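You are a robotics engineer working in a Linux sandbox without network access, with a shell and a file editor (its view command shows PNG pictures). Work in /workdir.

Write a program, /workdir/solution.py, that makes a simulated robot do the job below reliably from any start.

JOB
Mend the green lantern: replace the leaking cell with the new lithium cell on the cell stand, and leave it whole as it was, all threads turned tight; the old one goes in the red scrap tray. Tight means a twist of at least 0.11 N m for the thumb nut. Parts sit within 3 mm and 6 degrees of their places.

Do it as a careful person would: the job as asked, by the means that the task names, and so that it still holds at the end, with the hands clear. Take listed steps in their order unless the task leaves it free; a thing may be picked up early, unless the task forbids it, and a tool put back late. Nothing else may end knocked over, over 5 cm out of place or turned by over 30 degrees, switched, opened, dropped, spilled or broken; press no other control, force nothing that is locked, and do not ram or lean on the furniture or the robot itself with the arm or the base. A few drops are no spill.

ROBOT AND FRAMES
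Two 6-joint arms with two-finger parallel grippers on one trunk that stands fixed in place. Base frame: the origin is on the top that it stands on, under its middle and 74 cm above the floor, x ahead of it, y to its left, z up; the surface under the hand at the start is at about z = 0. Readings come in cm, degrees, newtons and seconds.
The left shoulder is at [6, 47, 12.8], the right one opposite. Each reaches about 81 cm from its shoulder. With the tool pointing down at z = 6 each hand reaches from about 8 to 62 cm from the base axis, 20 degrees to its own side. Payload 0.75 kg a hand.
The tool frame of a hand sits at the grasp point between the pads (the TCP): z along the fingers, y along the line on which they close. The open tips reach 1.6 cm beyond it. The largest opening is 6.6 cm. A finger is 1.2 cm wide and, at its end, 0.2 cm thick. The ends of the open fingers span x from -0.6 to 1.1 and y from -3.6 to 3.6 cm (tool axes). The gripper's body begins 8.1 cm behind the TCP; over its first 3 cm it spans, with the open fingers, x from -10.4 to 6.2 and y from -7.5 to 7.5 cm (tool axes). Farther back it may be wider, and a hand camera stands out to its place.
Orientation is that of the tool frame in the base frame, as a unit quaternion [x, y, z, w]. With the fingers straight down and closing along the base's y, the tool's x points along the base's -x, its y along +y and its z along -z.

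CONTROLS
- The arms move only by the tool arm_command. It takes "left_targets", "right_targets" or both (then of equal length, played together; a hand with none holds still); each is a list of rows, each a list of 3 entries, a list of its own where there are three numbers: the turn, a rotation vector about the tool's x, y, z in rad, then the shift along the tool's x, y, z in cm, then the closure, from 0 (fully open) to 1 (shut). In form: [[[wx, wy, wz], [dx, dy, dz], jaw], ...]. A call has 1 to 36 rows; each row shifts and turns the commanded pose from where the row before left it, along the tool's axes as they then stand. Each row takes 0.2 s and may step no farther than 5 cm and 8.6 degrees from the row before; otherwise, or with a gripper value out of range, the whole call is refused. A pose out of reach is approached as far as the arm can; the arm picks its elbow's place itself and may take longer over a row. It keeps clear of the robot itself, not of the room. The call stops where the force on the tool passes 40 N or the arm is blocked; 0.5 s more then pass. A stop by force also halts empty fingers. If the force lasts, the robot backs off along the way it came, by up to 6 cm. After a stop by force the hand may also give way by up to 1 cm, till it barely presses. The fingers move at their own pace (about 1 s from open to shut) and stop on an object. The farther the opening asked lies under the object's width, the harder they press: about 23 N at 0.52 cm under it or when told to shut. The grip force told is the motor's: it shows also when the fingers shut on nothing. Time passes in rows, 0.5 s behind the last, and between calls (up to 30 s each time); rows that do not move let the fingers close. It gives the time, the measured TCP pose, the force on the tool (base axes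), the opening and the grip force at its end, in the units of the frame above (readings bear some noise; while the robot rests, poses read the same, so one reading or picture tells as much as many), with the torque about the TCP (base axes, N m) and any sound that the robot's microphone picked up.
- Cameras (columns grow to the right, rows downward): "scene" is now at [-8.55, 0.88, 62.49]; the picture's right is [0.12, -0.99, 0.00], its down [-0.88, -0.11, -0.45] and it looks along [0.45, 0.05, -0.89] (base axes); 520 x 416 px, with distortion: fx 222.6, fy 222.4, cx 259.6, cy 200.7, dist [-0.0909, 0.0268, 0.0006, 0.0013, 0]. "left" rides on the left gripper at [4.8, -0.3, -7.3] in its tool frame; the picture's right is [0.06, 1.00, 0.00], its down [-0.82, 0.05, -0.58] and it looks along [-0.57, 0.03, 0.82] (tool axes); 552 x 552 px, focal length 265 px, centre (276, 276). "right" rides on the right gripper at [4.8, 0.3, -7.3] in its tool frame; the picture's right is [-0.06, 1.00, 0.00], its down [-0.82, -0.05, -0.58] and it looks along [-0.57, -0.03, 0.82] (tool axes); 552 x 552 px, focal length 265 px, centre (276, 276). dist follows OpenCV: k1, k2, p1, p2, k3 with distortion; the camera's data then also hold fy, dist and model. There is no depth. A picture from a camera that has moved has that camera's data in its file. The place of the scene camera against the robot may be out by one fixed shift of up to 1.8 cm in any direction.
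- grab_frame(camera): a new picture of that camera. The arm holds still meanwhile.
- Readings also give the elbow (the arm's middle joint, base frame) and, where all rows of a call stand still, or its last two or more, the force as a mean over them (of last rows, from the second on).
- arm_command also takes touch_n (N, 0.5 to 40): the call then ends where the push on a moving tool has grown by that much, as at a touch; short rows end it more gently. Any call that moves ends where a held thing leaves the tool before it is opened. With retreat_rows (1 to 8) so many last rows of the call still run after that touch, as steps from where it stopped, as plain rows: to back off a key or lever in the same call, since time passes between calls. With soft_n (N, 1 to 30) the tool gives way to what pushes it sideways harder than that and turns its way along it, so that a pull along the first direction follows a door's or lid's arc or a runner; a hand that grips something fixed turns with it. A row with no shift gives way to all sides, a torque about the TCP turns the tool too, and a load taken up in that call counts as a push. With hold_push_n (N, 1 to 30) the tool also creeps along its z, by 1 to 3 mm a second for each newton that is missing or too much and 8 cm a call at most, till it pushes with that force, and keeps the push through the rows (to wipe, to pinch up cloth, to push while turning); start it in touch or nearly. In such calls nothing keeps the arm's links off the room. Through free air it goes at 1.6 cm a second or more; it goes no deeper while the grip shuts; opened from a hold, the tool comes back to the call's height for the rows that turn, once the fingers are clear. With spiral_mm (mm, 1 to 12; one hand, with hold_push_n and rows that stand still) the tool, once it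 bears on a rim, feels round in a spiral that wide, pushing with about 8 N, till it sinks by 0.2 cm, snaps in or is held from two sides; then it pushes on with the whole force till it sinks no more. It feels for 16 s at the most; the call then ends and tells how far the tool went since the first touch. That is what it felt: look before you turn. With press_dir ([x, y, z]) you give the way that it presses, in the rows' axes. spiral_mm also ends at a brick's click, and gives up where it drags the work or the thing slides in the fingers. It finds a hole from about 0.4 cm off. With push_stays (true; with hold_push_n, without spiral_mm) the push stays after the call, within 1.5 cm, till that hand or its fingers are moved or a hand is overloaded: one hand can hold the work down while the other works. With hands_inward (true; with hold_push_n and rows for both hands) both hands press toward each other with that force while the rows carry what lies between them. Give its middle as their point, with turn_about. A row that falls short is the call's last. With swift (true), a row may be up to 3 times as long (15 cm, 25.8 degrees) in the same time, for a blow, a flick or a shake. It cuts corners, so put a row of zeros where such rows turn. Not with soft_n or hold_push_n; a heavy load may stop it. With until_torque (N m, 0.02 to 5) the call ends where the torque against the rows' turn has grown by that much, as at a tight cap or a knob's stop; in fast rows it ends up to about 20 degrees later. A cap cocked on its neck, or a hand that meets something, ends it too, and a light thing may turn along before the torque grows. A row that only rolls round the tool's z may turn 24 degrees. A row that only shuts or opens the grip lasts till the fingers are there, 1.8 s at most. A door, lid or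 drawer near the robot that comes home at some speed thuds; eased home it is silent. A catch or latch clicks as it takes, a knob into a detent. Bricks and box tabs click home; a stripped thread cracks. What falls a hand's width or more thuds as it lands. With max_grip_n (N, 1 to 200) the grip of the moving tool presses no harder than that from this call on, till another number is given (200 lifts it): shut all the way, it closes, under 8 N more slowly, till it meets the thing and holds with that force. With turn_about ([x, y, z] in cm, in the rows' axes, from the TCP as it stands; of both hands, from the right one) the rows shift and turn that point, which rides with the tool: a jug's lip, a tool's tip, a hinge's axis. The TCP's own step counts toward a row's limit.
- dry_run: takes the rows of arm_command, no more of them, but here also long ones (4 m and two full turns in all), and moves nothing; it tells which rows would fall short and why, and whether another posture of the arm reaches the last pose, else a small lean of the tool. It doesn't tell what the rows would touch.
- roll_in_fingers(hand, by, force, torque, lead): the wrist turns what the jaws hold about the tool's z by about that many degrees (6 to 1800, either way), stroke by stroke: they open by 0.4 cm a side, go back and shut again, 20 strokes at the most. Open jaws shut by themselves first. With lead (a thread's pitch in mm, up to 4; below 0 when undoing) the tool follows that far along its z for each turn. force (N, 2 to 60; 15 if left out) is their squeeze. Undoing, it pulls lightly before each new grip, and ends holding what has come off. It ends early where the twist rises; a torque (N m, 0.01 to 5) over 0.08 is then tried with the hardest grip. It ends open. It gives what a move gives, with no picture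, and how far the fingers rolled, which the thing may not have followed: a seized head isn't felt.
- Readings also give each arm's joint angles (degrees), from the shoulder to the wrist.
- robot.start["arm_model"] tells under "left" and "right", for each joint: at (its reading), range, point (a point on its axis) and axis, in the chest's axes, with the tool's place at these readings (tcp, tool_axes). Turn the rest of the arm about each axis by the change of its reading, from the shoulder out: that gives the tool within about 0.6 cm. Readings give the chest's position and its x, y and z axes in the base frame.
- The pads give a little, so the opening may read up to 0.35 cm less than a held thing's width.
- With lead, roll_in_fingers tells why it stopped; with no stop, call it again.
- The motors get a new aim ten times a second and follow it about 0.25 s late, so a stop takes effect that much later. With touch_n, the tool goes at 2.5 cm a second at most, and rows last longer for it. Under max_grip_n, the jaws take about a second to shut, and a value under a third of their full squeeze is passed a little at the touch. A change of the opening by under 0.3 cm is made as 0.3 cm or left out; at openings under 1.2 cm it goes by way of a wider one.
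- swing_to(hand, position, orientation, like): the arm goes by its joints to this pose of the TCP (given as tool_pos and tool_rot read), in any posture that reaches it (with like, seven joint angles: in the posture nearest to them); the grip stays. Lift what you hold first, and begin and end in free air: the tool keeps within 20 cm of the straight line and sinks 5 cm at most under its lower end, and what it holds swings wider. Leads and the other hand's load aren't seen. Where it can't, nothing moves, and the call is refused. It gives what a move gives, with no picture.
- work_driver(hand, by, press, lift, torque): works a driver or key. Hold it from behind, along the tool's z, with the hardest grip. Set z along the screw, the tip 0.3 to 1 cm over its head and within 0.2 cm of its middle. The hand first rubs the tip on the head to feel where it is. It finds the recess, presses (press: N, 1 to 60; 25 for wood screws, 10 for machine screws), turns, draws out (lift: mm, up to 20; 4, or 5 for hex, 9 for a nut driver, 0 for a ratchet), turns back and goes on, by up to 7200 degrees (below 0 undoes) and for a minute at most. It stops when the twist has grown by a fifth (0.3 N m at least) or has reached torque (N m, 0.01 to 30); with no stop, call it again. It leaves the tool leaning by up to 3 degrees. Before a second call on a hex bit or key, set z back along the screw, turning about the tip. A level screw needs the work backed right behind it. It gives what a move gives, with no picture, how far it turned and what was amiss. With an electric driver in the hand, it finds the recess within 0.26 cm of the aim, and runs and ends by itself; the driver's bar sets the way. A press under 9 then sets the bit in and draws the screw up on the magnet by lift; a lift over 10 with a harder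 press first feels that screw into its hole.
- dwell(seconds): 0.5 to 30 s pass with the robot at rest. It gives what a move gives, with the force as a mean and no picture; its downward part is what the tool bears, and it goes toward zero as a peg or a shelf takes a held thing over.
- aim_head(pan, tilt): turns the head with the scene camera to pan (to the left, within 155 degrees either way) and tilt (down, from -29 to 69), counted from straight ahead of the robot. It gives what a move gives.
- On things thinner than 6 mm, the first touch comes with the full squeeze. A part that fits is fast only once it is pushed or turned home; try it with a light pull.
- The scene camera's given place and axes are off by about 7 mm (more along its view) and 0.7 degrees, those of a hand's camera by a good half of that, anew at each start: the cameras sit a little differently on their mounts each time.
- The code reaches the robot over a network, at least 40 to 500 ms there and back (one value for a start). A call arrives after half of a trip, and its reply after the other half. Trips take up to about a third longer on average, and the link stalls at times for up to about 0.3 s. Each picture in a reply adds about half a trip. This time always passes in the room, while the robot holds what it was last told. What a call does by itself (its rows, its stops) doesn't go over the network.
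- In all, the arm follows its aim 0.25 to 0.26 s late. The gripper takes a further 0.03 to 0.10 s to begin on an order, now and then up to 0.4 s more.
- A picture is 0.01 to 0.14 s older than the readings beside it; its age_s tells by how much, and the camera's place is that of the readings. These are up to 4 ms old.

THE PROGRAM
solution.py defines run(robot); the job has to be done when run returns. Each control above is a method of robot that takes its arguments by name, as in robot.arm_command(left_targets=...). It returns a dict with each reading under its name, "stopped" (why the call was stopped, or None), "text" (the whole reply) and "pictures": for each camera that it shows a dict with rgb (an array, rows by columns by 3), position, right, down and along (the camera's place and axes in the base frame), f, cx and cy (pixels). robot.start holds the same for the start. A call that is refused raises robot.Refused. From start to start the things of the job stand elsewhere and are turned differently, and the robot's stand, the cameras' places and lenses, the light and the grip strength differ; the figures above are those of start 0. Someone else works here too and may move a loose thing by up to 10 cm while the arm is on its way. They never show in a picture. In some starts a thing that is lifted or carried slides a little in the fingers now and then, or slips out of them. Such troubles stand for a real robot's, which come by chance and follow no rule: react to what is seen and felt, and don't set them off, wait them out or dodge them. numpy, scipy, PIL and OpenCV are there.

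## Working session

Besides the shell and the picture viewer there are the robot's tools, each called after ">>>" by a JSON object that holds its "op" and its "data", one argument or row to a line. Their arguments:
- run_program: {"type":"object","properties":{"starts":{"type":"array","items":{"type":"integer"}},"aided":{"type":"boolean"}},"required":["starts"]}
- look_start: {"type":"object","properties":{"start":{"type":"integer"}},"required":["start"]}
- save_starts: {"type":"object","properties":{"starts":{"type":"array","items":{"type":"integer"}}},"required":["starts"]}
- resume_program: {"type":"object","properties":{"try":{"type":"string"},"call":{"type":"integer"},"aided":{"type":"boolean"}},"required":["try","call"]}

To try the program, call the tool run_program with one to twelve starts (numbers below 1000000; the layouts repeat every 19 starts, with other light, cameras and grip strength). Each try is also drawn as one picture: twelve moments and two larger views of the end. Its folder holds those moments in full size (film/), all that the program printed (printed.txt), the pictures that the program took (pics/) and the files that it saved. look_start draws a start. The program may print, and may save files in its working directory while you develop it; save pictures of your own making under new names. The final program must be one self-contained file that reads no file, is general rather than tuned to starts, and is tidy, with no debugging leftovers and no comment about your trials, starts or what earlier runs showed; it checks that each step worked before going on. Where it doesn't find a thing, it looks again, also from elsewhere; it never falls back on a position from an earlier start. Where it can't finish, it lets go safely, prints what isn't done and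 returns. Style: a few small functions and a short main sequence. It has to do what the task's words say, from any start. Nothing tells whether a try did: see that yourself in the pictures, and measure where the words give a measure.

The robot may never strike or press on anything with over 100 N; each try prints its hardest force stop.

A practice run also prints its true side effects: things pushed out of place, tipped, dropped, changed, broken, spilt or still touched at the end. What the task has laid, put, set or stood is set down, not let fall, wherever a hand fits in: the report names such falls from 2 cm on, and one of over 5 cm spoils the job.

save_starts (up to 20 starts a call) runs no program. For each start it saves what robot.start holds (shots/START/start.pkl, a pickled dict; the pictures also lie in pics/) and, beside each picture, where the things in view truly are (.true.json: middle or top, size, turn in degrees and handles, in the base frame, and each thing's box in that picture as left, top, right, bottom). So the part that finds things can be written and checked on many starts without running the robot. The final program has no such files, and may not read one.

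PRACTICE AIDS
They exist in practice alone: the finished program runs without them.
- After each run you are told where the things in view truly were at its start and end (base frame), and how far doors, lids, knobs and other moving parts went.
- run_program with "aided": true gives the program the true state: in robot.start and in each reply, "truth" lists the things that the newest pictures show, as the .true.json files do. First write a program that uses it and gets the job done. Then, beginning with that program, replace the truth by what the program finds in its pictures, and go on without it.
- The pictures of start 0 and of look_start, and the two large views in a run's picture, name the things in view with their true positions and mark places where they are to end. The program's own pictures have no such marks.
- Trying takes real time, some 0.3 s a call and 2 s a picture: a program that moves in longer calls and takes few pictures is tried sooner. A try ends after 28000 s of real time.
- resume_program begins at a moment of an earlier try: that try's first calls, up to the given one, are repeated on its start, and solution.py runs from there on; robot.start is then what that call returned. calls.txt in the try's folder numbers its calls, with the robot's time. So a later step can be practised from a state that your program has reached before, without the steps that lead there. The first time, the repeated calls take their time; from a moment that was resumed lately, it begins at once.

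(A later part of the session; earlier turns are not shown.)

```bash
cd /workdir && ls -la . dev runs && cat dev/vis0.py
```

```text
.:
total 56
drwxr-xr-x  7 agent agent  4096 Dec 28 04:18 .
drwxr-xr-x 22 root  root   4096 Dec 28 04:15 ..
drwxr-xr-x  2 agent agent  4096 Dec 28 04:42 dev
drwxr-xr-x  2 agent agent  4096 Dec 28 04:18 pics
drwxr-xr-x 16 agent agent  4096 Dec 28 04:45 runs
drwxr-xr-x 21 agent agent  4096 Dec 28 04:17 shots
-rw-r--r--  1 agent agent 21966 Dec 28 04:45 solution.py
drwxr-xr-x  3 agent agent  4096 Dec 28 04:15 start0
-rw-r--r--  1 agent agent   695 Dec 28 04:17 tab.py

dev:
total 6508
drwxr-xr-x 2 agent agent    4096 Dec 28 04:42 .
drwxr-xr-x 7 agent agent    4096 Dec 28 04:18 ..
-rw-r--r-- 1 agent agent   10799 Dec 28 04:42 arm1.py
-rw-r--r-- 1 agent agent     664 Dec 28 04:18 e1.py
-rw-r--r-- 1 agent agent     642 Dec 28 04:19 e2.py
-rw-r--r-- 1 agent agent     515 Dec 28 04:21 e3.py
-rw-r--r-- 1 agent agent    1035 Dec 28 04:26 e4.py
-rw-r--r-- 1 agent agent    1647 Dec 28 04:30 e5.py
-rw-r--r-- 1 agent agent     759 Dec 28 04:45 e6.py
-rw-r--r-- 1 agent agent     726 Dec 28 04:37 e7.py
-rw-r--r-- 1 agent agent    1514 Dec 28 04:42 e8.py
-rw-r--r-- 1 agent agent    3429 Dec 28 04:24 fingercal.pkl
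-rw-r--r-- 1 agent agent    3981 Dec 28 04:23 fingercal.py
-rw-r--r-- 1 agent agent     994 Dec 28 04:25 kin0.py
-rw-r--r-- 1 agent agent    2634 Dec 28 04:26 lib0.py
-rw-r--r-- 1 agent agent     740 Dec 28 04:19 mont.py
-rw-r--r-- 1 agent agent     329 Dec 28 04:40 mv.py
-rw-r--r-- 1 agent agent     930 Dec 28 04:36 plot.py
-rw-r--r-- 1 agent agent     489 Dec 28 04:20 show.py
-rw-r--r-- 1 agent agent    1117 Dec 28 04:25 t1.py
-rw-r--r-- 1 agent agent     742 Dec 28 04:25 t2.py
-rw-r--r-- 1 agent agent 6546047 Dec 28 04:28 t3.pkl
-rw-r--r-- 1 agent agent    1253 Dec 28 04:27 t3.py
-rw-r--r-- 1 agent agent    2140 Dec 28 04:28 t4.py
-rw-r--r-- 1 agent agent   10408 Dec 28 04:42 vis0.py

runs:
total 64
drwxr-xr-x 16 agent agent 4096 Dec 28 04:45 .
drwxr-xr-x  7 agent agent 4096 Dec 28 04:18 ..
drwxr-xr-x  3 agent agent 4096 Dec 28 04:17 002_start1
drwxr-xr-x  4 agent agent 4096 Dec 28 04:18 003_start0
drwxr-xr-x  4 agent agent 4096 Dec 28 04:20 004_start0
drwxr-xr-x  4 agent agent 4096 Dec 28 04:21 005_start0
drwxr-xr-x  4 agent agent 4096 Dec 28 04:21 005_start11
drwxr-xr-x  4 agent agent 4096 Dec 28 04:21 005_start2
drwxr-xr-x  4 agent agent 4096 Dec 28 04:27 006_start0
drwxr-xr-x  4 agent agent 4096 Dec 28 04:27 006_start11
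drwxr-xr-x  4 agent agent 4096 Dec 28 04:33 007_start0
drwxr-xr-x  4 agent agent 4096 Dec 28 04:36 008_start0
drwxr-xr-x  4 agent agent 4096 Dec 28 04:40 009_start0
drwxr-xr-x  4 agent agent 4096 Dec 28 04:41 010_start0
drwxr-xr-x  4 agent agent 4096 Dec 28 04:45 011_start0
drwxr-xr-x  4 agent agent 4096 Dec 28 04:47 012_start2
import numpy as np, cv2
from collections import namedtuple
from scipy.ndimage import map_coordinates
from scipy.optimize import least_squares
from scipy.spatial.transform import Rotation as Rot

def frame(p=(0, 0, 0), R=np.eye(3)):
    T = np.eye(4); T[:3, :3], T[:3, 3] = R, p
    return T
def apply(T, points): return np.asarray(points, float) @ T[:3, :3].T + T[:3, 3]
def nudge(x): return frame(x[:3], Rot.from_rotvec(x[3:]).as_matrix())
inv = np.linalg.inv
def unit(v): return v / (np.linalg.norm(v, axis=-1, keepdims=True) + 1e-12)

Solid = namedtuple('Solid', 'hx hy r z0 z1 x kind', defaults=(0.0, 'solid'))
def drum(d, z0, z1, x=0.0, kind='solid'): return Solid(d / 2, d / 2, d / 2, z0, z1, x, kind)

def rim(s, step=0.2):
    """Points round a solid's cross-section, with their outward normals."""
    P, N = [], []
    a, b = s.hx - s.r, s.hy - s.r
    corners = np.array([[a, b], [-a, b], [-a, -b], [a, -b]])
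    for k in range(4):
        n = max(4, int(s.r * np.pi / 2 / step))
        ang = (k + (np.arange(n) + 0.5) / n) * np.pi / 2
        normal = np.c_[np.cos(ang), np.sin(ang)]
        P.append(corners[k] + s.r * normal); N.append(normal)
        side = corners[(k + 1) % 4] - corners[k]
        n = int(np.linalg.norm(side) / step)
        normal = np.tile([np.cos((k + 1) * np.pi / 2), np.sin((k + 1) * np.pi / 2)], (n, 1))
        P.append(corners[k] + s.r * normal + np.outer((np.arange(n) + 0.5) / max(n, 1), side)); N.append(normal)
    return np.vstack(P) + [s.x, 0], np.vstack(N)

def contour(shape, eye, step=0.2):
    """Points and tangents of the edges that a shape shows to an eye (all in the shape's frame)."""
    P, T, ids = [], [], []
    for k, s in enumerate(shape):
        p, n = rim(s, step)
        for j, z in enumerate([s.z1] if s.kind == 'mouth' else [s.z1, s.z0]):
            P.append(np.c_[p, np.full(len(p), z)]); T.append(np.c_[-n[:, 1], n[:, 0], np.zeros(len(p))]); ids += [3 * k + j] * len(p)
        if s.kind == 'mouth': continue
        facing = ((eye[:2] - p) * n).sum(1)
        for i in np.flatnonzero(facing * np.roll(facing, -1) < 0):
            j = (i + 1) % len(p)
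            w = facing[i] / (facing[i] - facing[j])
            normal = unit(n[i] * (1 - w) + n[j] * w)
            at = (p[i] - s.r * n[i]) * (1 - w) + (p[j] - s.r * n[j]) * w + s.r * normal
            z = np.arange(s.z0 + step / 2, s.z1, step)
            P.append(np.c_[np.tile(at, (len(z), 1)), z]); T.append(np.tile([0, 0, 1.0], (len(z), 1))); ids += [3 * k + 2] * len(z)
    return np.vstack(P), np.vstack(T), np.array(ids)

def hidden(points, eye, shape, grow=-0.02):
    """Which points a shape hides from an eye (all in the shape's frame)."""
    out = np.zeros(len(points), bool)
    ray = eye - points + 1e-9
    for s in shape:
        if s.kind != 'solid': continue
        lo, hi = np.array([s.x - s.hx, -s.hy, s.z0]) - grow, np.array([s.x + s.hx, s.hy, s.z1]) + grow
        a, b = (lo - points) / ray, (hi - points) / ray
        t0, t1 = np.minimum(a, b).max(1).clip(0, 1), np.maximum(a, b).min(1).clip(0, 1)
        t = t0[:, None] + (t1 - t0)[:, None] * np.linspace(0, 1, 9)
        q = np.abs(points[:, None, :2] + t[..., None] * ray[:, None, :2] - [s.x, 0]) - [s.hx - s.r, s.hy - s.r]
        out |= (t1 > t0) & (np.linalg.norm(q.clip(0), axis=2).min(1) < s.r + grow)
    return out

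FINGER = np.array([[1.602, 1.819, -2.0], [0.896, 0.163, 1.6], [0.896, 0.008, 1.6], [-0.088, 0.008, 1.6], [-1.929, 0.516, -3.5]]) - [0, 0, 0.13]
def nominal(side):
    s = 1 if side == 'left' else -1
    along = unit(np.array([-0.574, 0.035 * s, 0.818])); right = np.array([0.0597 * s, 0.998, 0]); right = unit(right - along * (right @ along))
    return frame([4.8, -0.3 * s, -7.3], np.c_[right, np.cross(along, right), along])

class View:
    def __init__(s, pic, mount=None, width=None):
        s.rgb, s.f, s.c = pic['rgb'], pic['f'], np.array([pic['cx'], pic['cy']]) - 0.5
        tone = cv2.GaussianBlur(np.log(s.rgb.astype(np.float32) + 20), (0, 0), 0.7)
        s.gx, s.gy = cv2.Sobel(tone, -1, 1, 0, ksize=1) / 2, cv2.Sobel(tone, -1, 0, 1, ksize=1) / 2
        s.free = np.zeros(s.rgb.shape[:2], np.uint8); s.free[3:-3, 3:-3] = 1
        if mount is not None:
            for sg in (1, -1):
                for poly in ([[1.6, 1.82, -2], [0.9, 0.16, 1.6], [0.9, 0, 1.6], [-0.09, 0, 1.6], [-2.9, 0.6, -6.2], [-2.9, 0.6, -9], [2, 9, -9], [3.0, 4.95, -5.0]],):
                    P = (np.array(poly) + [0, width / 2, 0]) * [1, sg, 1]
                    u = s.project(apply(inv(mount), P)).round().astype(np.int32)
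                    cv2.fillPoly(s.free, [u], 0); cv2.polylines(s.free, [u], True, 0, 5)
    def bins(s):
        if not hasattr(s, '_b'):
            out = []
            for a in np.arange(8) * np.pi / 8:
                across = np.linalg.norm(s.gx * np.cos(a) + s.gy * np.sin(a), axis=2)
                along = np.linalg.norm(s.gx * np.sin(a) - s.gy * np.cos(a), axis=2)
                m = np.tanh((across - 1.5 * along).clip(0) / 0.08).astype(np.float32) * s.free
                out.append(cv2.GaussianBlur(cv2.dilate(m, np.ones((3, 3))), (0, 0), 1.2)[::2, ::2])
            s._b = np.array(out)
        return s._b
    def project(s, P): return P[..., :2] / P[..., 2:].clip(0.5) * s.f + s.c
    def sees(s, u):
        i = np.round(u).astype(int).clip(0, np.array(s.free.shape[::-1]) - 1)
        return s.free[i[..., 1], i[..., 0]] > 0
    def slope(s, u, n):
        """Colour gradient along n (N x 2) at the picture points u (N x M x 2)."""
        u = u.astype(np.float32)
        gx, gy = (cv2.remap(g, u, None, cv2.INTER_CUBIC) for g in (s.gx, s.gy))
        across = gx * n[:, None, :1] + gy * n[:, None, 1:]
        along = gx * n[:, None, 1:] - gy * n[:, None, :1]
        return (np.linalg.norm(across, axis=2) - np.linalg.norm(along, axis=2) * 0.7).clip(0)

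def edges(view, shape, pose, others=(), step=0.2):
    eye = inv(pose)[:3, 3]
    P, T, ids = contour(shape, eye, step)
    keep = ~hidden(P, eye, shape)
    for sh, at in others:
        keep &= ~hidden(apply(inv(at) @ pose, P), inv(at)[:3, 3], sh, 0.03)
    u = view.project(apply(pose, P))
    t = unit(view.project(apply(pose, P + 0.01 * T)) - u)
    keep &= view.sees(u)
    return P[keep], u[keep], np.c_[-t[keep, 1], t[keep, 0]], ids[keep]

def seek(view, shape, guess, others, sigma, reach, tries):
    """Poses near a guess at which the shape's edges match the picture best, after a slide across the picture."""
    mid = frame([0, 0, np.mean([(s.z0 + s.z1) / 2 for s in shape])])
    eye = inv(guess)[:3, 3]
    P, T, _ = contour(shape, eye, 0.4 if max(s.hx for s in shape) > 2 else 0.2)
    keep = ~hidden(P, eye, shape)
    for sh, at in others:
        keep &= ~hidden(apply(inv(at) @ guess, P), inv(at)[:3, 3], sh, 0.03)
    P, T = P[keep], T[keep]
    h = int(reach / 2)
    maps = np.lib.stride_tricks.sliding_window_view(np.pad(view.bins(), ((0, 0), (2 * h + 1,) * 2, (2 * h + 1,) * 2)), (2 * h + 1, 2 * h + 1), (1, 2))
    rng, found = np.random.default_rng(0), []
    for k in range(tries):
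        pose = guess @ mid @ nudge(rng.normal(size=6) * sigma * (0.6 if k else 0)) @ inv(mid)
        c, c0 = (pose @ mid)[:3, 3], (guess @ mid)[:3, 3]
        pose = frame(unit(c0) * np.linalg.norm(c) - c) @ pose
        u = view.project(apply(pose, P))
        t = view.project(apply(pose, P + 0.01 * T)) - u
        way = np.round(np.arctan2(t[:, 0], -t[:, 1]) / np.pi * 8).astype(int) % 8
        i = (np.round(u / 2).astype(int) + h + 1).clip(0, np.array(maps.shape[2:0:-1]) - 1)
        score = maps[way, i[:, 1], i[:, 0]].mean(0)
        dv, du = np.unravel_index(score.argmax(), score.shape)
        to = np.r_[(view.project(c0) + 2 * np.array([du - h, dv - h]) - view.c) / view.f, 1]
        found.append((score.max(), frame(R=Rot.align_vectors([unit(to)], [unit(c0)])[0].as_matrix()) @ pose))
    return [p for _, p in sorted(found, key=lambda f: -f[0])]

def find(view, shape, guess, sigma=(2, 2, 2, .1, .1, .1), others=(), reach=40, tries=60, best=4):
    out = [fit(view, shape, guess, sigma, others, p) for p in seek(view, shape, guess, others, np.array(sigma), reach, tries)[:best]]
    return max(out, key=lambda o: o[1])

def fit(view, shape, guess, sigma=(2, 2, 2, .1, .1, .1), others=(), pose=None, windows=(6, 4, 3, 2, 1.5, 1.5)):
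    pose = guess if pose is None else pose
    prior = np.diag(1 / np.square(sigma))
    for w in windows:
        P, u, n, ids = edges(view, shape, pose, others)
        s = np.arange(-w, w + 0.01, 0.25)
        at = u[:, None] + s[None, :, None] * n[:, None]
        g = view.slope(at, n) * view.sees(at)
        peak = np.zeros_like(g, bool); peak[:, 1:-1] = (g[:, 1:-1] >= g[:, 2:]) & (g[:, 1:-1] > g[:, :-2])
        i = (np.tanh(g / 0.06) * peak * np.exp(-0.5 * (s / w) ** 2)).argmax(1).clip(1, len(s) - 2)
        r = np.arange(len(i))
        a, b, c = g[r, i - 1], g[r, i], g[r, i + 1]
        d = s[i] + 0.125 * (a - c) / np.minimum(a - 2 * b + c, -1e-9) * peak[r, i]
        strength = np.tanh(b / 0.04) ** 2 * peak[r, i]
        J = np.stack([((view.project(apply(pose @ nudge(e * 1e-4), P)) - u) * n).sum(1) / 1e-4 for e in np.eye(6)], 1)
        off = inv(guess) @ pose; x0 = np.r_[off[:3, 3], Rot.from_matrix(off[:3, :3]).as_rotvec()]
        x = np.zeros(6)
        for scale in (w / 2, w / 3, w / 4, w / 4):
            weight = strength / (1 + ((J @ x - d) / scale) ** 2) / max(1.0, scale) ** 2
            info = J.T @ (J * weight[:, None])
            x = np.linalg.solve(info + prior, J.T @ (weight * d) - prior @ x0)
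        pose = pose @ nudge(x)
    res = d - J @ x
    return pose, float(np.mean(strength * (abs(res) < 0.8))), dict(u=u + n * (J @ x)[:, None], n=n, res=res, ids=ids, strength=strength, info=info, P=P)

def draw(view, dbg, scale=3, box=None):
    im = (255 * (view.rgb / 255.) ** .6).astype(np.uint8)
    im = cv2.resize(im, None, fx=scale, fy=scale, interpolation=cv2.INTER_CUBIC)
    for D in dbg:
        for u, r, st in zip(D['u'], D['res'], D['strength']):
            cv2.circle(im, tuple(np.round((u + .5) * scale - .5).astype(int)), 1, (0, 255, 255) if abs(r) < .8 and st > .3 else (255, 0, 0), -1)
    U = np.vstack([D['u'] for D in dbg]); c = ((U.min(0) + U.max(0)) / 2 * scale).astype(int); h = int((np.ptp(U, axis=0).max() / 2 + 12) * scale)
    im = cv2.copyMakeBorder(im, h, h, h, h, cv2.BORDER_CONSTANT)
    return im[c[1]:c[1] + 2 * h, c[0]:c[0] + 2 * h]
```

```bash
cd /workdir && cat dev/arm1.py && cat dev/e8.py && cat dev/show.py && cat dev/mont.py
```

```text
import pickle
LOG = []
def say(*a): print(*[np.round(x, 2) if isinstance(x, (np.ndarray, float)) else x for x in a], file=open('log.txt', 'a'))
def save(): pickle.dump(LOG, open('log.pkl', 'wb')); pickle.dump(MOVES, open('moves.pkl', 'wb'))
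np.set_printoptions(suppress=True, linewidth=200)
def turn(axis, deg): return Rot.from_euler(axis, deg, degrees=True).as_matrix()
def ori(yaw, pitch=0): return turn('z', yaw) @ turn('y', -pitch) @ np.diag([-1.0, 1.0, -1.0])
def stand(x, y, z=0.0, yaw=0.0): return frame([x, y, z], turn('z', yaw))
def twist(T): return np.r_[T[:3, 3], Rot.from_matrix(T[:3, :3]).as_rotvec()]
def heading(T): return np.degrees(np.arctan2(T[1, 0], T[0, 0]))
def up(T, dz): return frame([0, 0, dz]) @ T
JOINTS = [0, 1, 3, 4, 5, 6]
REST = np.radians([60, 20, 70, 0, 90, 0])
PLAY = np.radians([0.12, 0.5, 0.45, 0.15, 0.22, 0.15])
LOADED = np.radians([0, 0.013, 0, 0, 0, 0])
SAG = np.radians([0, -0.02, 0, 0, 0, 0])
MOVES = []

class Arm:
    def __init__(s, robot, side):
        s.robot, s.side = robot, side
        start = robot.start; m = start['arm_model'][side]
        chest = frame(start['chest position'])
        s.zero = np.radians(m['at'])[JOINTS]
        s.points = apply(chest, np.array(m['point'])[JOINTS]); s.axes = unit(np.array(m['axis'])[JOINTS])
        s.home = chest @ frame(m['tcp'], Rot.from_matrix(np.array(m['tool_axes']).T).as_matrix())
        s.limits = np.radians(m['range'])[JOINTS]
        s.cross = [np.cross(np.eye(3), a) for a in s.axes]
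        s.cal = np.zeros(18)
        s.lens = nominal(side)
        s.read(start); s.aim = s.q.copy(); s.mid = np.zeros(6); s.half = np.zeros(6); s.mid = -s.slack(s.q, 0); s.jaw = 0.0
    def chain(s, q):
        R, t, P, A = np.eye(3), np.zeros(3), [], []
        for K, a, p, d in zip(s.cross, s.axes, s.points, q - s.zero):
            P.append(R @ p + t); A.append(R @ a)
            R = R @ (np.eye(3) + np.sin(d) * K + (1 - np.cos(d)) * K @ K)
            t = P[-1] - R @ p
        T = frame(t, R) @ s.home
        return T, np.c_[np.cross(A, T[:3, 3] - P), A].T
    def true(s, q, cal=None):
        cal = s.cal if cal is None else cal
        return q + cal[:6] + cal[6:12] * (q - REST)
    def pose(s, q=None): return s.chain(s.true(s.q if q is None else q))[0]
    def mount(s, cal=None): return s.lens @ nudge((s.cal if cal is None else cal)[12:])
    def solve(s, T, q=None):
        fresh = q is None
        if fresh:
            d = T[:3, 3] - 20 * T[:3, 2] - s.points[0]
            q = REST.copy(); q[0] = np.arctan2(d[1], d[0]) * s.axes[0, 2]
            q[5] = twist(inv(s.pose(q)) @ T)[5] * (s.axes[5] @ s.home[:3, 2])
        for _ in range(40):
            A, J = s.chain(s.true(q))
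            e = np.r_[T[:3, 3] - A[:3, 3], Rot.from_matrix(T[:3, :3] @ A[:3, :3].T).as_rotvec()]
            if np.abs(e * [1, 1, 1, 20, 20, 20]).max() < 1e-3:
                return (q + np.pi) % (2 * np.pi) - np.pi if fresh else q
            step = np.linalg.lstsq(J, e, rcond=1e-6)[0]
            q = q + step / max(1, np.abs(step).max() / 0.3)
        return None
    def read(s, r):
        s.r = r
        q = np.radians(r[s.side + '_joint angles'])[JOINTS]
        T, J = s.chain(q); J = J[:3]
        s.q = q + J.T @ np.linalg.solve(J @ J.T + 300 * np.eye(3), r[s.side + '_tool_pos'] - T[:3, 3])
        s.width, s.force, s.grip = r[s.side + '_grip_width'], np.array(r[s.side + '_ft_force']), r[s.side + '_grasp_force']
    def send(s, aims, **kw):
        rows, last = [], s.chain(s.aim)[0]
        for q in aims:
            T = s.chain(q)[0]; x = twist(inv(last) @ T); last = T
            rows.append([x[3:].tolist(), x[:3].tolist(), s.jaw])
        for i in range(0, len(rows), 36):
            s.read(s.robot.arm_command(**{s.side + '_targets': rows[i:i + 36]}, **kw))
            if s.r['stopped']: break
        s.aim = aims[-1] if not s.r['stopped'] else s.q.copy()
    def slack(s, q, way):
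        T, J = s.chain(q)
        lever = np.abs(J[2] - 10 * np.cross(J[3:].T, T[:3, 2])[:, 2])
        return s.mid + SAG * lever + (s.half + PLAY + LOADED * lever) * way
    def move(s, T, speed=10.0, tag='', learn=True, **kw):
        goal = s.solve(T); A = s.pose()
        n = int(1.7 + max(np.linalg.norm(T[:3, 3] - A[:3, 3]) / speed, np.linalg.norm((goal - s.q)[[0, 3, 4, 5]]) / np.radians(min(25, 4 * speed))) / 0.2)
        t = np.linspace(0, 1, n + 1); t = t * t * (3 - 2 * t)
        path = [s.q]
        for f in t[1:]:
            path.append(s.solve(frame(A[:3, 3] + f * (T[:3, 3] - A[:3, 3]), s.pose(s.q + f * (goal - s.q))[:3, :3]), path[-1]))
        way = np.clip(np.diff(path, axis=0) / np.diff(t)[:, None] / np.radians(0.06), -1, 1)
        aims = [q + s.slack(q, w) for q, w in zip(path, np.r_[way[:1], way])]
        s.send(aims + [aims[-1], aims[-1], goal + s.slack(goal, 0)], **kw)
        err = (goal - s.q) * np.abs(way[-1])
        MOVES.append((s.side, goal, path[0], way[-1], aims[-1] - s.q, goal - s.q, learn, speed))
        if learn:
            s.mid += 0.4 * err; s.half += 0.1 * err * way[-1]
        s.show(T, tag)
    def reach(s, T, speed=10.0, tol=0.08, tag='', **kw):
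        for k in range(6):
            s.move(T, speed, tag if k == 0 else ' fix', **kw)
            if np.linalg.norm((T[:3, 3] - s.pose()[:3, 3]) * [1, 1, .5]) < tol: break
    def spin(s, deg, rise=0.0, step=20, **kw):
        n = int(abs(deg) / step) + 1
        row = [[0, 0, np.radians(deg) / n], [0, 0, -rise / n], s.jaw]
        T = s.chain(s.aim)[0]
        s.read(s.robot.arm_command(**{s.side + '_targets': [row] * n}, **kw))
        q = s.aim + np.eye(6)[5] * np.radians(deg) * np.sign(s.axes[5] @ s.home[:3, 2])
        s.aim = q + np.linalg.solve(s.chain(q)[1], np.r_[-rise * T[:3, 2], 0, 0, 0])
        if s.r['stopped']: s.aim[5] = s.q[5]
        s.show(s.pose(), 'spin %d q7 %.1f tz %s' % (deg, np.degrees(s.q[5]), s.r[s.side + '_ft_torque'][2]))
    def show(s, T, tag=''):
        A = s.pose()
        extra = [l for l in s.r['text'].split('\n') if not l.startswith(('left_', 'right_', 'clock', 'chest', 'head', 'left joints', 'right joints'))]
        say(s.side[0], tag, T[:3, 3], 'err', A[:3, 3] - T[:3, 3], np.degrees(twist(inv(T) @ A)[3:]).round(1), 'F', s.force, 'w', s.width, s.grip, s.r['stopped'] or '', *extra)
    def grab(s, opening, **kw):
        s.jaw = float(np.clip(1 - opening / 6.6, 0, 1)); s.send([s.aim], **kw); s.show(s.pose(), 'jaw')
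    def look(s, tag=''):
        r = s.robot.grab_frame(camera=s.side); s.truth = {t['name']: t for t in r.get('truth', [])}
        LOG.append(dict(tag=tag, side=s.side, pic=r['pictures'][s.side], truth=s.truth, q=s.q, cal=s.cal.copy(), lens=s.lens, tool=s.pose(), mount=s.mount(), width=s.width))
        v = View(r['pictures'][s.side], s.mount(), s.width); v.at = s.pose() @ s.mount()
        return v

def finger_points(width):
    P, T = [], []
    for sg in (1, -1):
        V = (FINGER + [0, width / 2, 0]) * [1, sg, 1]
        for a, t in ((0, np.linspace(.25, .95, 16)), (2, np.linspace(.15, .85, 8)), (3, np.linspace(.03, .95, 24))):
            P.append(V[a] + np.outer(t, V[a + 1] - V[a])); T.append(np.tile(sg * (V[a + 1] - V[a]), (len(t), 1)))
    return np.vstack(P), np.vstack(T)

def fit_lens(arm, shots):
    x = np.zeros(6); sig = np.r_[[.35] * 3, [np.radians(.4)] * 3]
    for w in (35, 20, 10, 4, 2, 2):
        J, D, G = [], [], []
        for v, width in shots:
            P, T = finger_points(width)
            at = lambda y, P=P: v.project(apply(inv(arm.lens @ nudge(y)), P))
            u = at(x); t = unit(at(x, P + 1e-3 * T) - u); n = np.c_[-t[:, 1], t[:, 0]]
            s = np.arange(-w, w + .01, .25); q = (u[:, None] + s[None, :, None] * n[:, None]).astype(np.float32)
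            g = (cv2.remap(v.gx, q, None, cv2.INTER_CUBIC) * n[:, None, :1] + cv2.remap(v.gy, q, None, cv2.INTER_CUBIC) * n[:, None, 1:]).mean(2)
            i = g.argmax(1).clip(1, len(s) - 2); r = np.arange(len(i)); a, b, c = g[r, i - 1], g[r, i], g[r, i + 1]
            D.append(s[i] + (0.125 * (a - c) / np.minimum(a - 2 * b + c, -1e-9)).clip(-.25, .25)); G.append(b > 0.15)
            J.append(np.stack([((at(x + 1e-4 * e) - u) * n).sum(1) / 1e-4 for e in np.eye(6)], 1))
        J, D, G = np.vstack(J), np.concatenate(D), np.concatenate(G); dx = np.zeros(6)
        for scale in (w, w / 2, w / 4, w / 6, w / 6):
            wt = G / (1 + ((J @ dx - D) / scale) ** 2) / max(1, scale) ** 2
            info = J.T @ (J * wt[:, None]) + np.diag(sig ** -2)
            dx = np.linalg.solve(info, J.T @ (wt * D) - x / sig ** 2)
        x = x + dx
    say('lens', x[:3], np.degrees(x[3:]), np.mean(G * (abs(J @ dx - D) < .5)))
    arm.lens = arm.lens @ nudge(x)
    return np.linalg.inv(info)

LANT = [Solid(4.2, 2.8, .3, 0, 4.2), Solid(4.2, 2.8, .3, 4.2, 7.6), drum(5.8, 12.6, 14), drum(3.0, 14, 15.6), drum(.66, 15, 15.6, kind='mouth'), drum(4.5, 7.6, 8.6), drum(2.2, 8.6, 12)]
def calibrate(arm, place, poses):
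    shots = []
    for o in (6.6, 2.6):
        arm.grab(o); shots.append((arm.look('lens'), arm.width))
    arm.grab(6.6)
    from scipy.linalg import block_diag
    C = block_diag(np.diag(np.radians([1.5, 1, 1, 4, 3, 5] + [0.8] * 6) ** 2), fit_lens(arm, shots), np.diag([1, 1, 5.0]) ** 2)
    x = np.r_[arm.cal, place]; x0 = x.copy(); info0 = np.linalg.inv(C); seen = []
    def predict(x, q): return inv(arm.chain(arm.true(q, x[:18]))[0] @ arm.mount(x[:18])) @ stand(x[18], x[19], 0, x[20])
    for T in poses:
        arm.move(T, 15); v = arm.look('cal')
        pose, ql, D = find(v, LANT, predict(x, arm.q), (1.5, 1.5, 1.5, .08, .08, .1))
        cov = 4 * np.linalg.inv(D['info']) + np.diag([.03, .03, .03, .001, .001, .002]) ** 2
        if ql > .6: seen.append((arm.q, pose, np.linalg.cholesky(np.linalg.inv(cov)).T))
        f = lambda y: np.concatenate([A @ twist(inv(p) @ predict(y, q)) for q, p, A in seen])
        for _ in range(2):
            r = f(x); J = np.array([(f(x + 1e-5 * e) - r) / 1e-5 for e in np.eye(21)]).T
            x = x - np.linalg.solve(J.T @ J + info0, J.T @ r + info0 @ (x - x0))
        arm.cal = x[:18]
        say('cal', ql, f(x).std(), np.degrees(x[:12]), x[12:15], np.degrees(x[15:18]), x[18:])
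    return stand(x[18], x[19], 0, x[20])
def cal_poses(arm, C):
    az = np.degrees(np.arctan2(C[1] - arm.points[0, 1], C[0] - arm.points[0, 0])); out = []
    for dy, pitch, back, z in ((-70, 0, 5, 23), (-70, 25, 6, 20), (-20, -12, 1, 21), (0, 28, 10, 20), (20, 0, 2, 20), (70, 25, 6, 20), (70, -5, 4, 23), (0, 0, 6, 24)):
        out.append(frame(np.r_[C[:2], z] + turn('z', az + dy) @ [-back, 0, 0], ori(az + dy, pitch)))
    return [T for T in out if arm.solve(T) is not None and arm.solve(T)[2] > .3]
def tru(arm, *names): say('   truth', *[(n, arm.truth[n]['centre'], arm.truth[n]['yaw'], arm.truth[n]['tilt']) for n in names if n in arm.truth])
def run(robot):
    try: main(robot)
    finally: save()
def main(robot):
    L, R = Arm(robot, 'left'), Arm(robot, 'right')
    t = [t for t in robot.start['truth'] if t['name'] == 'lantern base'][0]
    R.move(frame([28, -30, 28], ori(30)))
    A = L
    A.move(frame([20, 22, 26], ori(-60, -15)))
    W = calibrate(A, [t['centre'][0], t['centre'][1], t['yaw']], cal_poses(A, t['centre']))
    az = np.degrees(np.arctan2(W[1, 3] - 47, W[0, 3] - 6))
    A.move(frame(W[:3, 3] + [0, 0, 20], ori(az - 150)))
    NUT = [drum(3.0, 0, 1.6), drum(.66, 1, 1.6, kind='mouth')]
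    BODY = [LANT[i] for i in (0, 1, 2, 5, 6)]
    N = up(W, 14)
    for k in range(7):
        v = A.look('pre'); pose, ql, D = find(v, BODY, inv(v.at) @ W, (.5, .5, .2, .01, .01, .2), [(NUT, inv(v.at) @ N)], reach=10, tries=30, best=2); W = v.at @ pose
        pose, q2, D = find(v, NUT, inv(v.at) @ N, (.3, .3, .3, .01, .01, .01), reach=10, tries=10, best=2); N = v.at @ pose
        say('W', ql, W[:3, 3], W[:3, 2], heading(W), 'N', q2, N[:3, 3] - W[:3, 3]); tru(A, 'lantern base', 'thumb nut')
        G = frame(N[:3, 3] + [0, 0, 2.15], ori(az - 150))
        if k == 0: A.reach(up(G, 2)); A.grab(4.5)
        A.reach(G, 3)
        A.grab(0, max_grip_n=20)
        if k == 0:
            for j in range(4):
                A.spin(-10, step=5); A.look(); tru(A, 'lantern base', 'thumb nut')
            A.spin(-260, 0.1)
        else: A.spin(-300, 0.15)
        A.look(); tru(A, 'lantern base', 'thumb nut')
        A.grab(4.5); A.spin(300)
import sys; sys.path.insert(0,'/workdir/dev')
from mont import *
L=pickle.load(open(sys.argv[1]+'/log.pkl','rb'))
idx=eval(sys.argv[2]) if len(sys.argv)>2 else range(len(L))
size=int(sys.argv[3]) if len(sys.argv)>3 else 400
cols=int(sys.argv[4]) if len(sys.argv)>4 else 4
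crop=eval(sys.argv[5]) if len(sys.argv)>5 else (0,0,552,552)
mont([L[i]['pic']['rgb'][::-1,::-1][crop[1]:crop[3],crop[0]:crop[2]] for i in idx],'/workdir/pics/a.png',cols,size,1.4,[f"{i} {L[i]['tag']}" for i in idx])
import sys, pickle, numpy as np, cv2
def mont(ims, out, cols=3, size=None, gain=1.0, labels=None):
    ims=[np.clip(i.astype(float)*gain,0,255).astype(np.uint8) for i in ims]
    if size: ims=[cv2.resize(i,(size,int(size*i.shape[0]/i.shape[1])),interpolation=cv2.INTER_CUBIC if size>i.shape[1] else cv2.INTER_AREA) for i in ims]
    h=max(i.shape[0] for i in ims); w=max(i.shape[1] for i in ims)
    cols=min(cols,len(ims)); rows=-(-len(ims)//cols)
    W=np.zeros((rows*h,cols*w,3),np.uint8)
    for k,i in enumerate(ims):
        i=np.ascontiguousarray(i)
        if labels: cv2.putText(i,str(labels[k]),(4,14),0,0.45,(255,255,0),1)
        W[k//cols*h:k//cols*h+i.shape[0],k%cols*w:k%cols*w+i.shape[1]]=i
    cv2.imwrite(out,W[:,:,::-1])
```

View /workdir/start0/pics/000_scene.png

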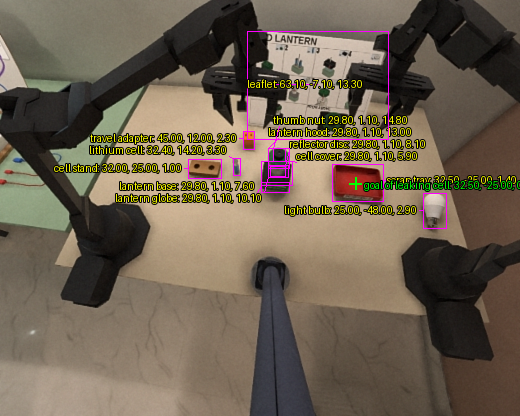

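```bash
cd /workdir && cat runs/011_start0/log.txt | cut -c1-220 | tail -50; cat start0/pics/000_scene.true.json 2>/dev/null | head -30; ls shots/0 shots/0/pics; nproc; free -g
```

```text
l jaw [30.4   0.98 16.33] err [0. 0. 0.] [-0.  0. -0.] F [-3.   3.9  1. ] w 2.83 17.8 
l spin -300 q7 150.7 tz -0.04 [30.27  0.98 16.41] err [0. 0. 0.] [ 0.  0. -0.] F [ 0.5  0.3 -0.3] w 2.83 17.1 
   truth ('lantern base', [29.7, 1.0, 7.6], -35.0, 0) ('thumb nut', [29.7, 1.0, 15.0], 143.0, 0)
l jaw [30.28  0.96 16.41] err [0. 0. 0.] [-0. -0.  0.] F [ 0.5 -0.8 -0.1] w 4.51 0.0 
l spin 300 q7 -148.0 tz 0.01 [30.39  0.91 16.68] err [0. 0. 0.] [ 0. -0. -0.] F [ 1.8 -4.3  1.9] w 4.51 0.1 
W 0.45 [29.2   1.27 -0.37] [ 0.07 -0.01  1.  ] -77.9 N 0.84 [ 1.19 -0.24 14.6 ]
   truth ('lantern base', [29.7, 1.0, 7.6], -35.0, 0) ('thumb nut', [29.7, 1.0, 14.9], 143.0, 0)
l  [30.4   1.03 16.38] err [-0.01  0.04 -0.04] [-0.  -0.2  0.2] F [-2.1  3.6 -1.6] w 4.51 0.2 
l jaw [30.4   1.01 16.34] err [0. 0. 0.] [-0. -0. -0.] F [ 1.5 -2.6 -0.2] w 2.83 16.9 
l spin -300 q7 150.7 tz 0.02 [30.26  0.98 16.45] err [0. 0. 0.] [ 0. -0. -0.] F [ 2.1 -3.3 -0.2] w 2.76 17.9 
   truth ('lantern base', [29.7, 1.1, 7.7], 39.0, 0) ('thumb nut', [29.6, 1.1, 15.1], 74.0, 0)
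l jaw [30.34  1.09 16.64] err [0. 0. 0.] [ 0.  0. -0.] F [-2.9  5.5 -3.1] w 4.44 0.1 
l spin 300 q7 -148.0 tz -0.01 [30.4   0.99 16.65] err [0. 0. 0.] [0. 0. 0.] F [ 1.8 -3.4  1.8] w 4.44 0.1 
W 0.48 [29.52  1.38 -0.13] [ 0.05 -0.01  1.  ] -70.27 N 0.78 [ 0.87 -0.23 14.43]
   truth ('lantern base', [29.7, 1.1, 7.6], 39.0, 0) ('thumb nut', [29.7, 1.1, 15.0], 74.0, 0)
l  [30.39  1.14 16.45] err [ 0.07 -0.04 -0.05] [ 0.1  0.1 -0.1] F [ 1.2 -0.9 -1. ] w 4.44 0.0 
l  fix [30.39  1.14 16.45] err [ 0.01  0.03 -0.35] [ 0.1 -0.2 -0.1] F [ 3.3 -6.2  1.6] w 4.44 0.0 
l  fix [30.39  1.14 16.45] err [0.01 0.07 0.03] [ 0.  -0.   0.2] F [ 1.  -1.6  0.9] w 4.44 0.1 
l jaw [30.38  1.09 16.49] err [0. 0. 0.] [-0.  0. -0.] F [ 1.6 -4.6  4. ] w 2.76 17.3 
l spin -300 q7 150.9 tz -0.02 [30.41  1.18 16.71] err [0. 0. 0.] [ 0.  0. -0.] F [ 1.4 -2.4 -5. ] w 2.73 16.7 
   truth ('lantern base', [29.8, 1.0, 7.7], -101.0, 1) ('thumb nut', [29.8, 1.1, 15.1], 17.0, 1)
l jaw [30.38  1.12 16.65] err [0. 0. 0.] [-0.  0. -0.] F [-1.5  3.1 -2.7] w 4.51 0.1 
l spin 300 q7 -147.9 tz -0.03 [30.46  1.1  16.82] err [0. 0. 0.] [ 0.  0. -0.] F [ 1.4 -2.2  0.6] w 4.51 0.0 
W 0.54 [29.67  1.04  0.05] [ 0.06 -0.01  1.  ] -67.72 N 0.87 [ 0.74 -0.02 14.26]
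   truth ('lantern base', [29.7, 1.0, 7.6], -101.0, 0) ('thumb nut', [29.7, 1.0, 15.0], 16.0, 0)
l  [30.41  1.01 16.46] err [0.04 0.04 0.01] [-0.1  0.  -0.1] F [ 3.  -5.8  1.4] w 4.51 0.2 
l jaw [30.46  1.04 16.36] err [0. 0. 0.] [ 0. -0. -0.] F [ 3.3 -4.9  0.4] w 2.9 17.4 
l spin -300 q7 150.9 tz -0.02 [30.37  1.11 16.52] err [0. 0. 0.] [-0.  0.  0.] F [-3.9  6.7 -3. ] w 2.9 17.8 
   truth ('lantern base', [29.7, 1.2, 7.8], 156.0, 0) ('thumb nut', [29.8, 1.2, 15.2], -44.0, 0)
l jaw [30.39  1.08 16.59] err [0. 0. 0.] [-0. -0.  0.] F [-1.9  4.1 -2.2] w 4.51 0.1 
l spin 300 q7 -147.8 tz 0.01 [30.45  0.99 17.03] err [0. 0. 0.] [-0. -0.  0.] F [0.3 0.7 0.1] w 4.51 0.0 
W 0.48 [29.6   1.33 -0.06] [ 0.05 -0.    1.  ] -67.2 N 0.85 [ 0.8  -0.1  14.38]
   truth ('lantern base', [29.7, 1.2, 7.6], 156.0, 0) ('thumb nut', [29.7, 1.2, 15.0], -44.0, 0)
l  [30.41  1.23 16.46] err [-0.03 -0.2   0.16] [-0.2  0.3  0.2] F [ 2.1 -3.7  1.5] w 4.51 0.1 
l  fix [30.41  1.23 16.46] err [-0.13  0.02  0.26] [-0.  0. -0.] F [-2.1  5.9 -2.7] w 4.51 0.1 
l  fix [30.41  1.23 16.46] err [0.02 0.06 0.03] [ 0.1 -0.1 -0.1] F [-2.7  4.7 -2.2] w 4.51 0.0 
l jaw [30.49  1.21 16.44] err [0. 0. 0.] [ 0. -0. -0.] F [-0.4  0.9 -0.4] w 2.8 18.2 
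l spin -300 q7 150.4 tz -0.02 [30.4   1.21 16.53] err [0. 0. 0.] [-0.  0.  0.] F [-1.7  0.7  0.5] w 2.73 16.7 
   truth ('lantern base', [29.7, 1.3, 7.7], -148.0, 1) ('thumb nut', [29.7, 1.4, 15.2], -109.0, 1)
l jaw [30.42  1.21 16.54] err [0. 0. 0.] [ 0. -0. -0.] F [ 1.5 -4.   0.5] w 4.51 0.0 
l spin 300 q7 -148.4 tz 0.02 [30.5   1.27 16.65] err [0. 0. 0.] [-0. -0. -0.] F [ 1.3 -3.1  2.1] w 4.51 0.0 
W 0.41 [29.62  0.96  0.08] [0.05 0.01 1.  ] -71.29 N 0.86 [ 0.79  0.27 14.3 ]
   truth ('lantern base', [29.7, 1.2, 7.6], -148.0, 0) ('thumb nut', [29.7, 1.2, 15.1], -109.0, 0)
l  [30.4   1.23 16.53] err [-0.03  0.1  -0.1 ] [ 0.  -0.3  0.2] F [-2.4  4.7 -3.1] w 4.51 0.2 
l  fix [30.4   1.23 16.53] err [-0.   -0.03  0.04] [-0.1  0.2 -0.1] F [ 2.4 -3.3  1. ] w 4.51 0.1 
l jaw [30.37  1.26 16.59] err [0. 0. 0.] [ 0. -0. -0.] F [-2.5  4.7 -0.4] w 2.8 17.9 
l spin -300 q7 150.6 tz -0.02 [30.57  1.26 16.64] err [0. 0. 0.] [ 0. -0. -0.] F [-1.1  2.9 -4.1] w 2.76 17.5 
   truth ('lantern base', [30.0, 1.3, 7.6], -58.0, 0) ('thumb nut', [30.0, 1.3, 15.2], -167.0, 0)
l jaw [30.52  1.34 16.78] err [0. 0. 0.] [0. 0. 0.] F [-2.   5.  -2.1] w 4.44 0.1 
l spin 300 q7 -147.8 tz 0.01 [30.52  1.25 16.8 ] err [0. 0. 0.] [ 0. -0.  0.] F [-0.5  0.6 -0.9] w 4.44 0.1 
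shots/0:
pics
start.pkl

shots/0/pics:
000_left.json
000_left.png
000_left.true.json
000_right.json
000_right.png
000_right.true.json
000_scene.json
000_scene.png
000_scene.true.json
2
               total        used        free      shared  buff/cache   available
Mem:               3           0           3           0           0           3
Swap:              0           0           0
```

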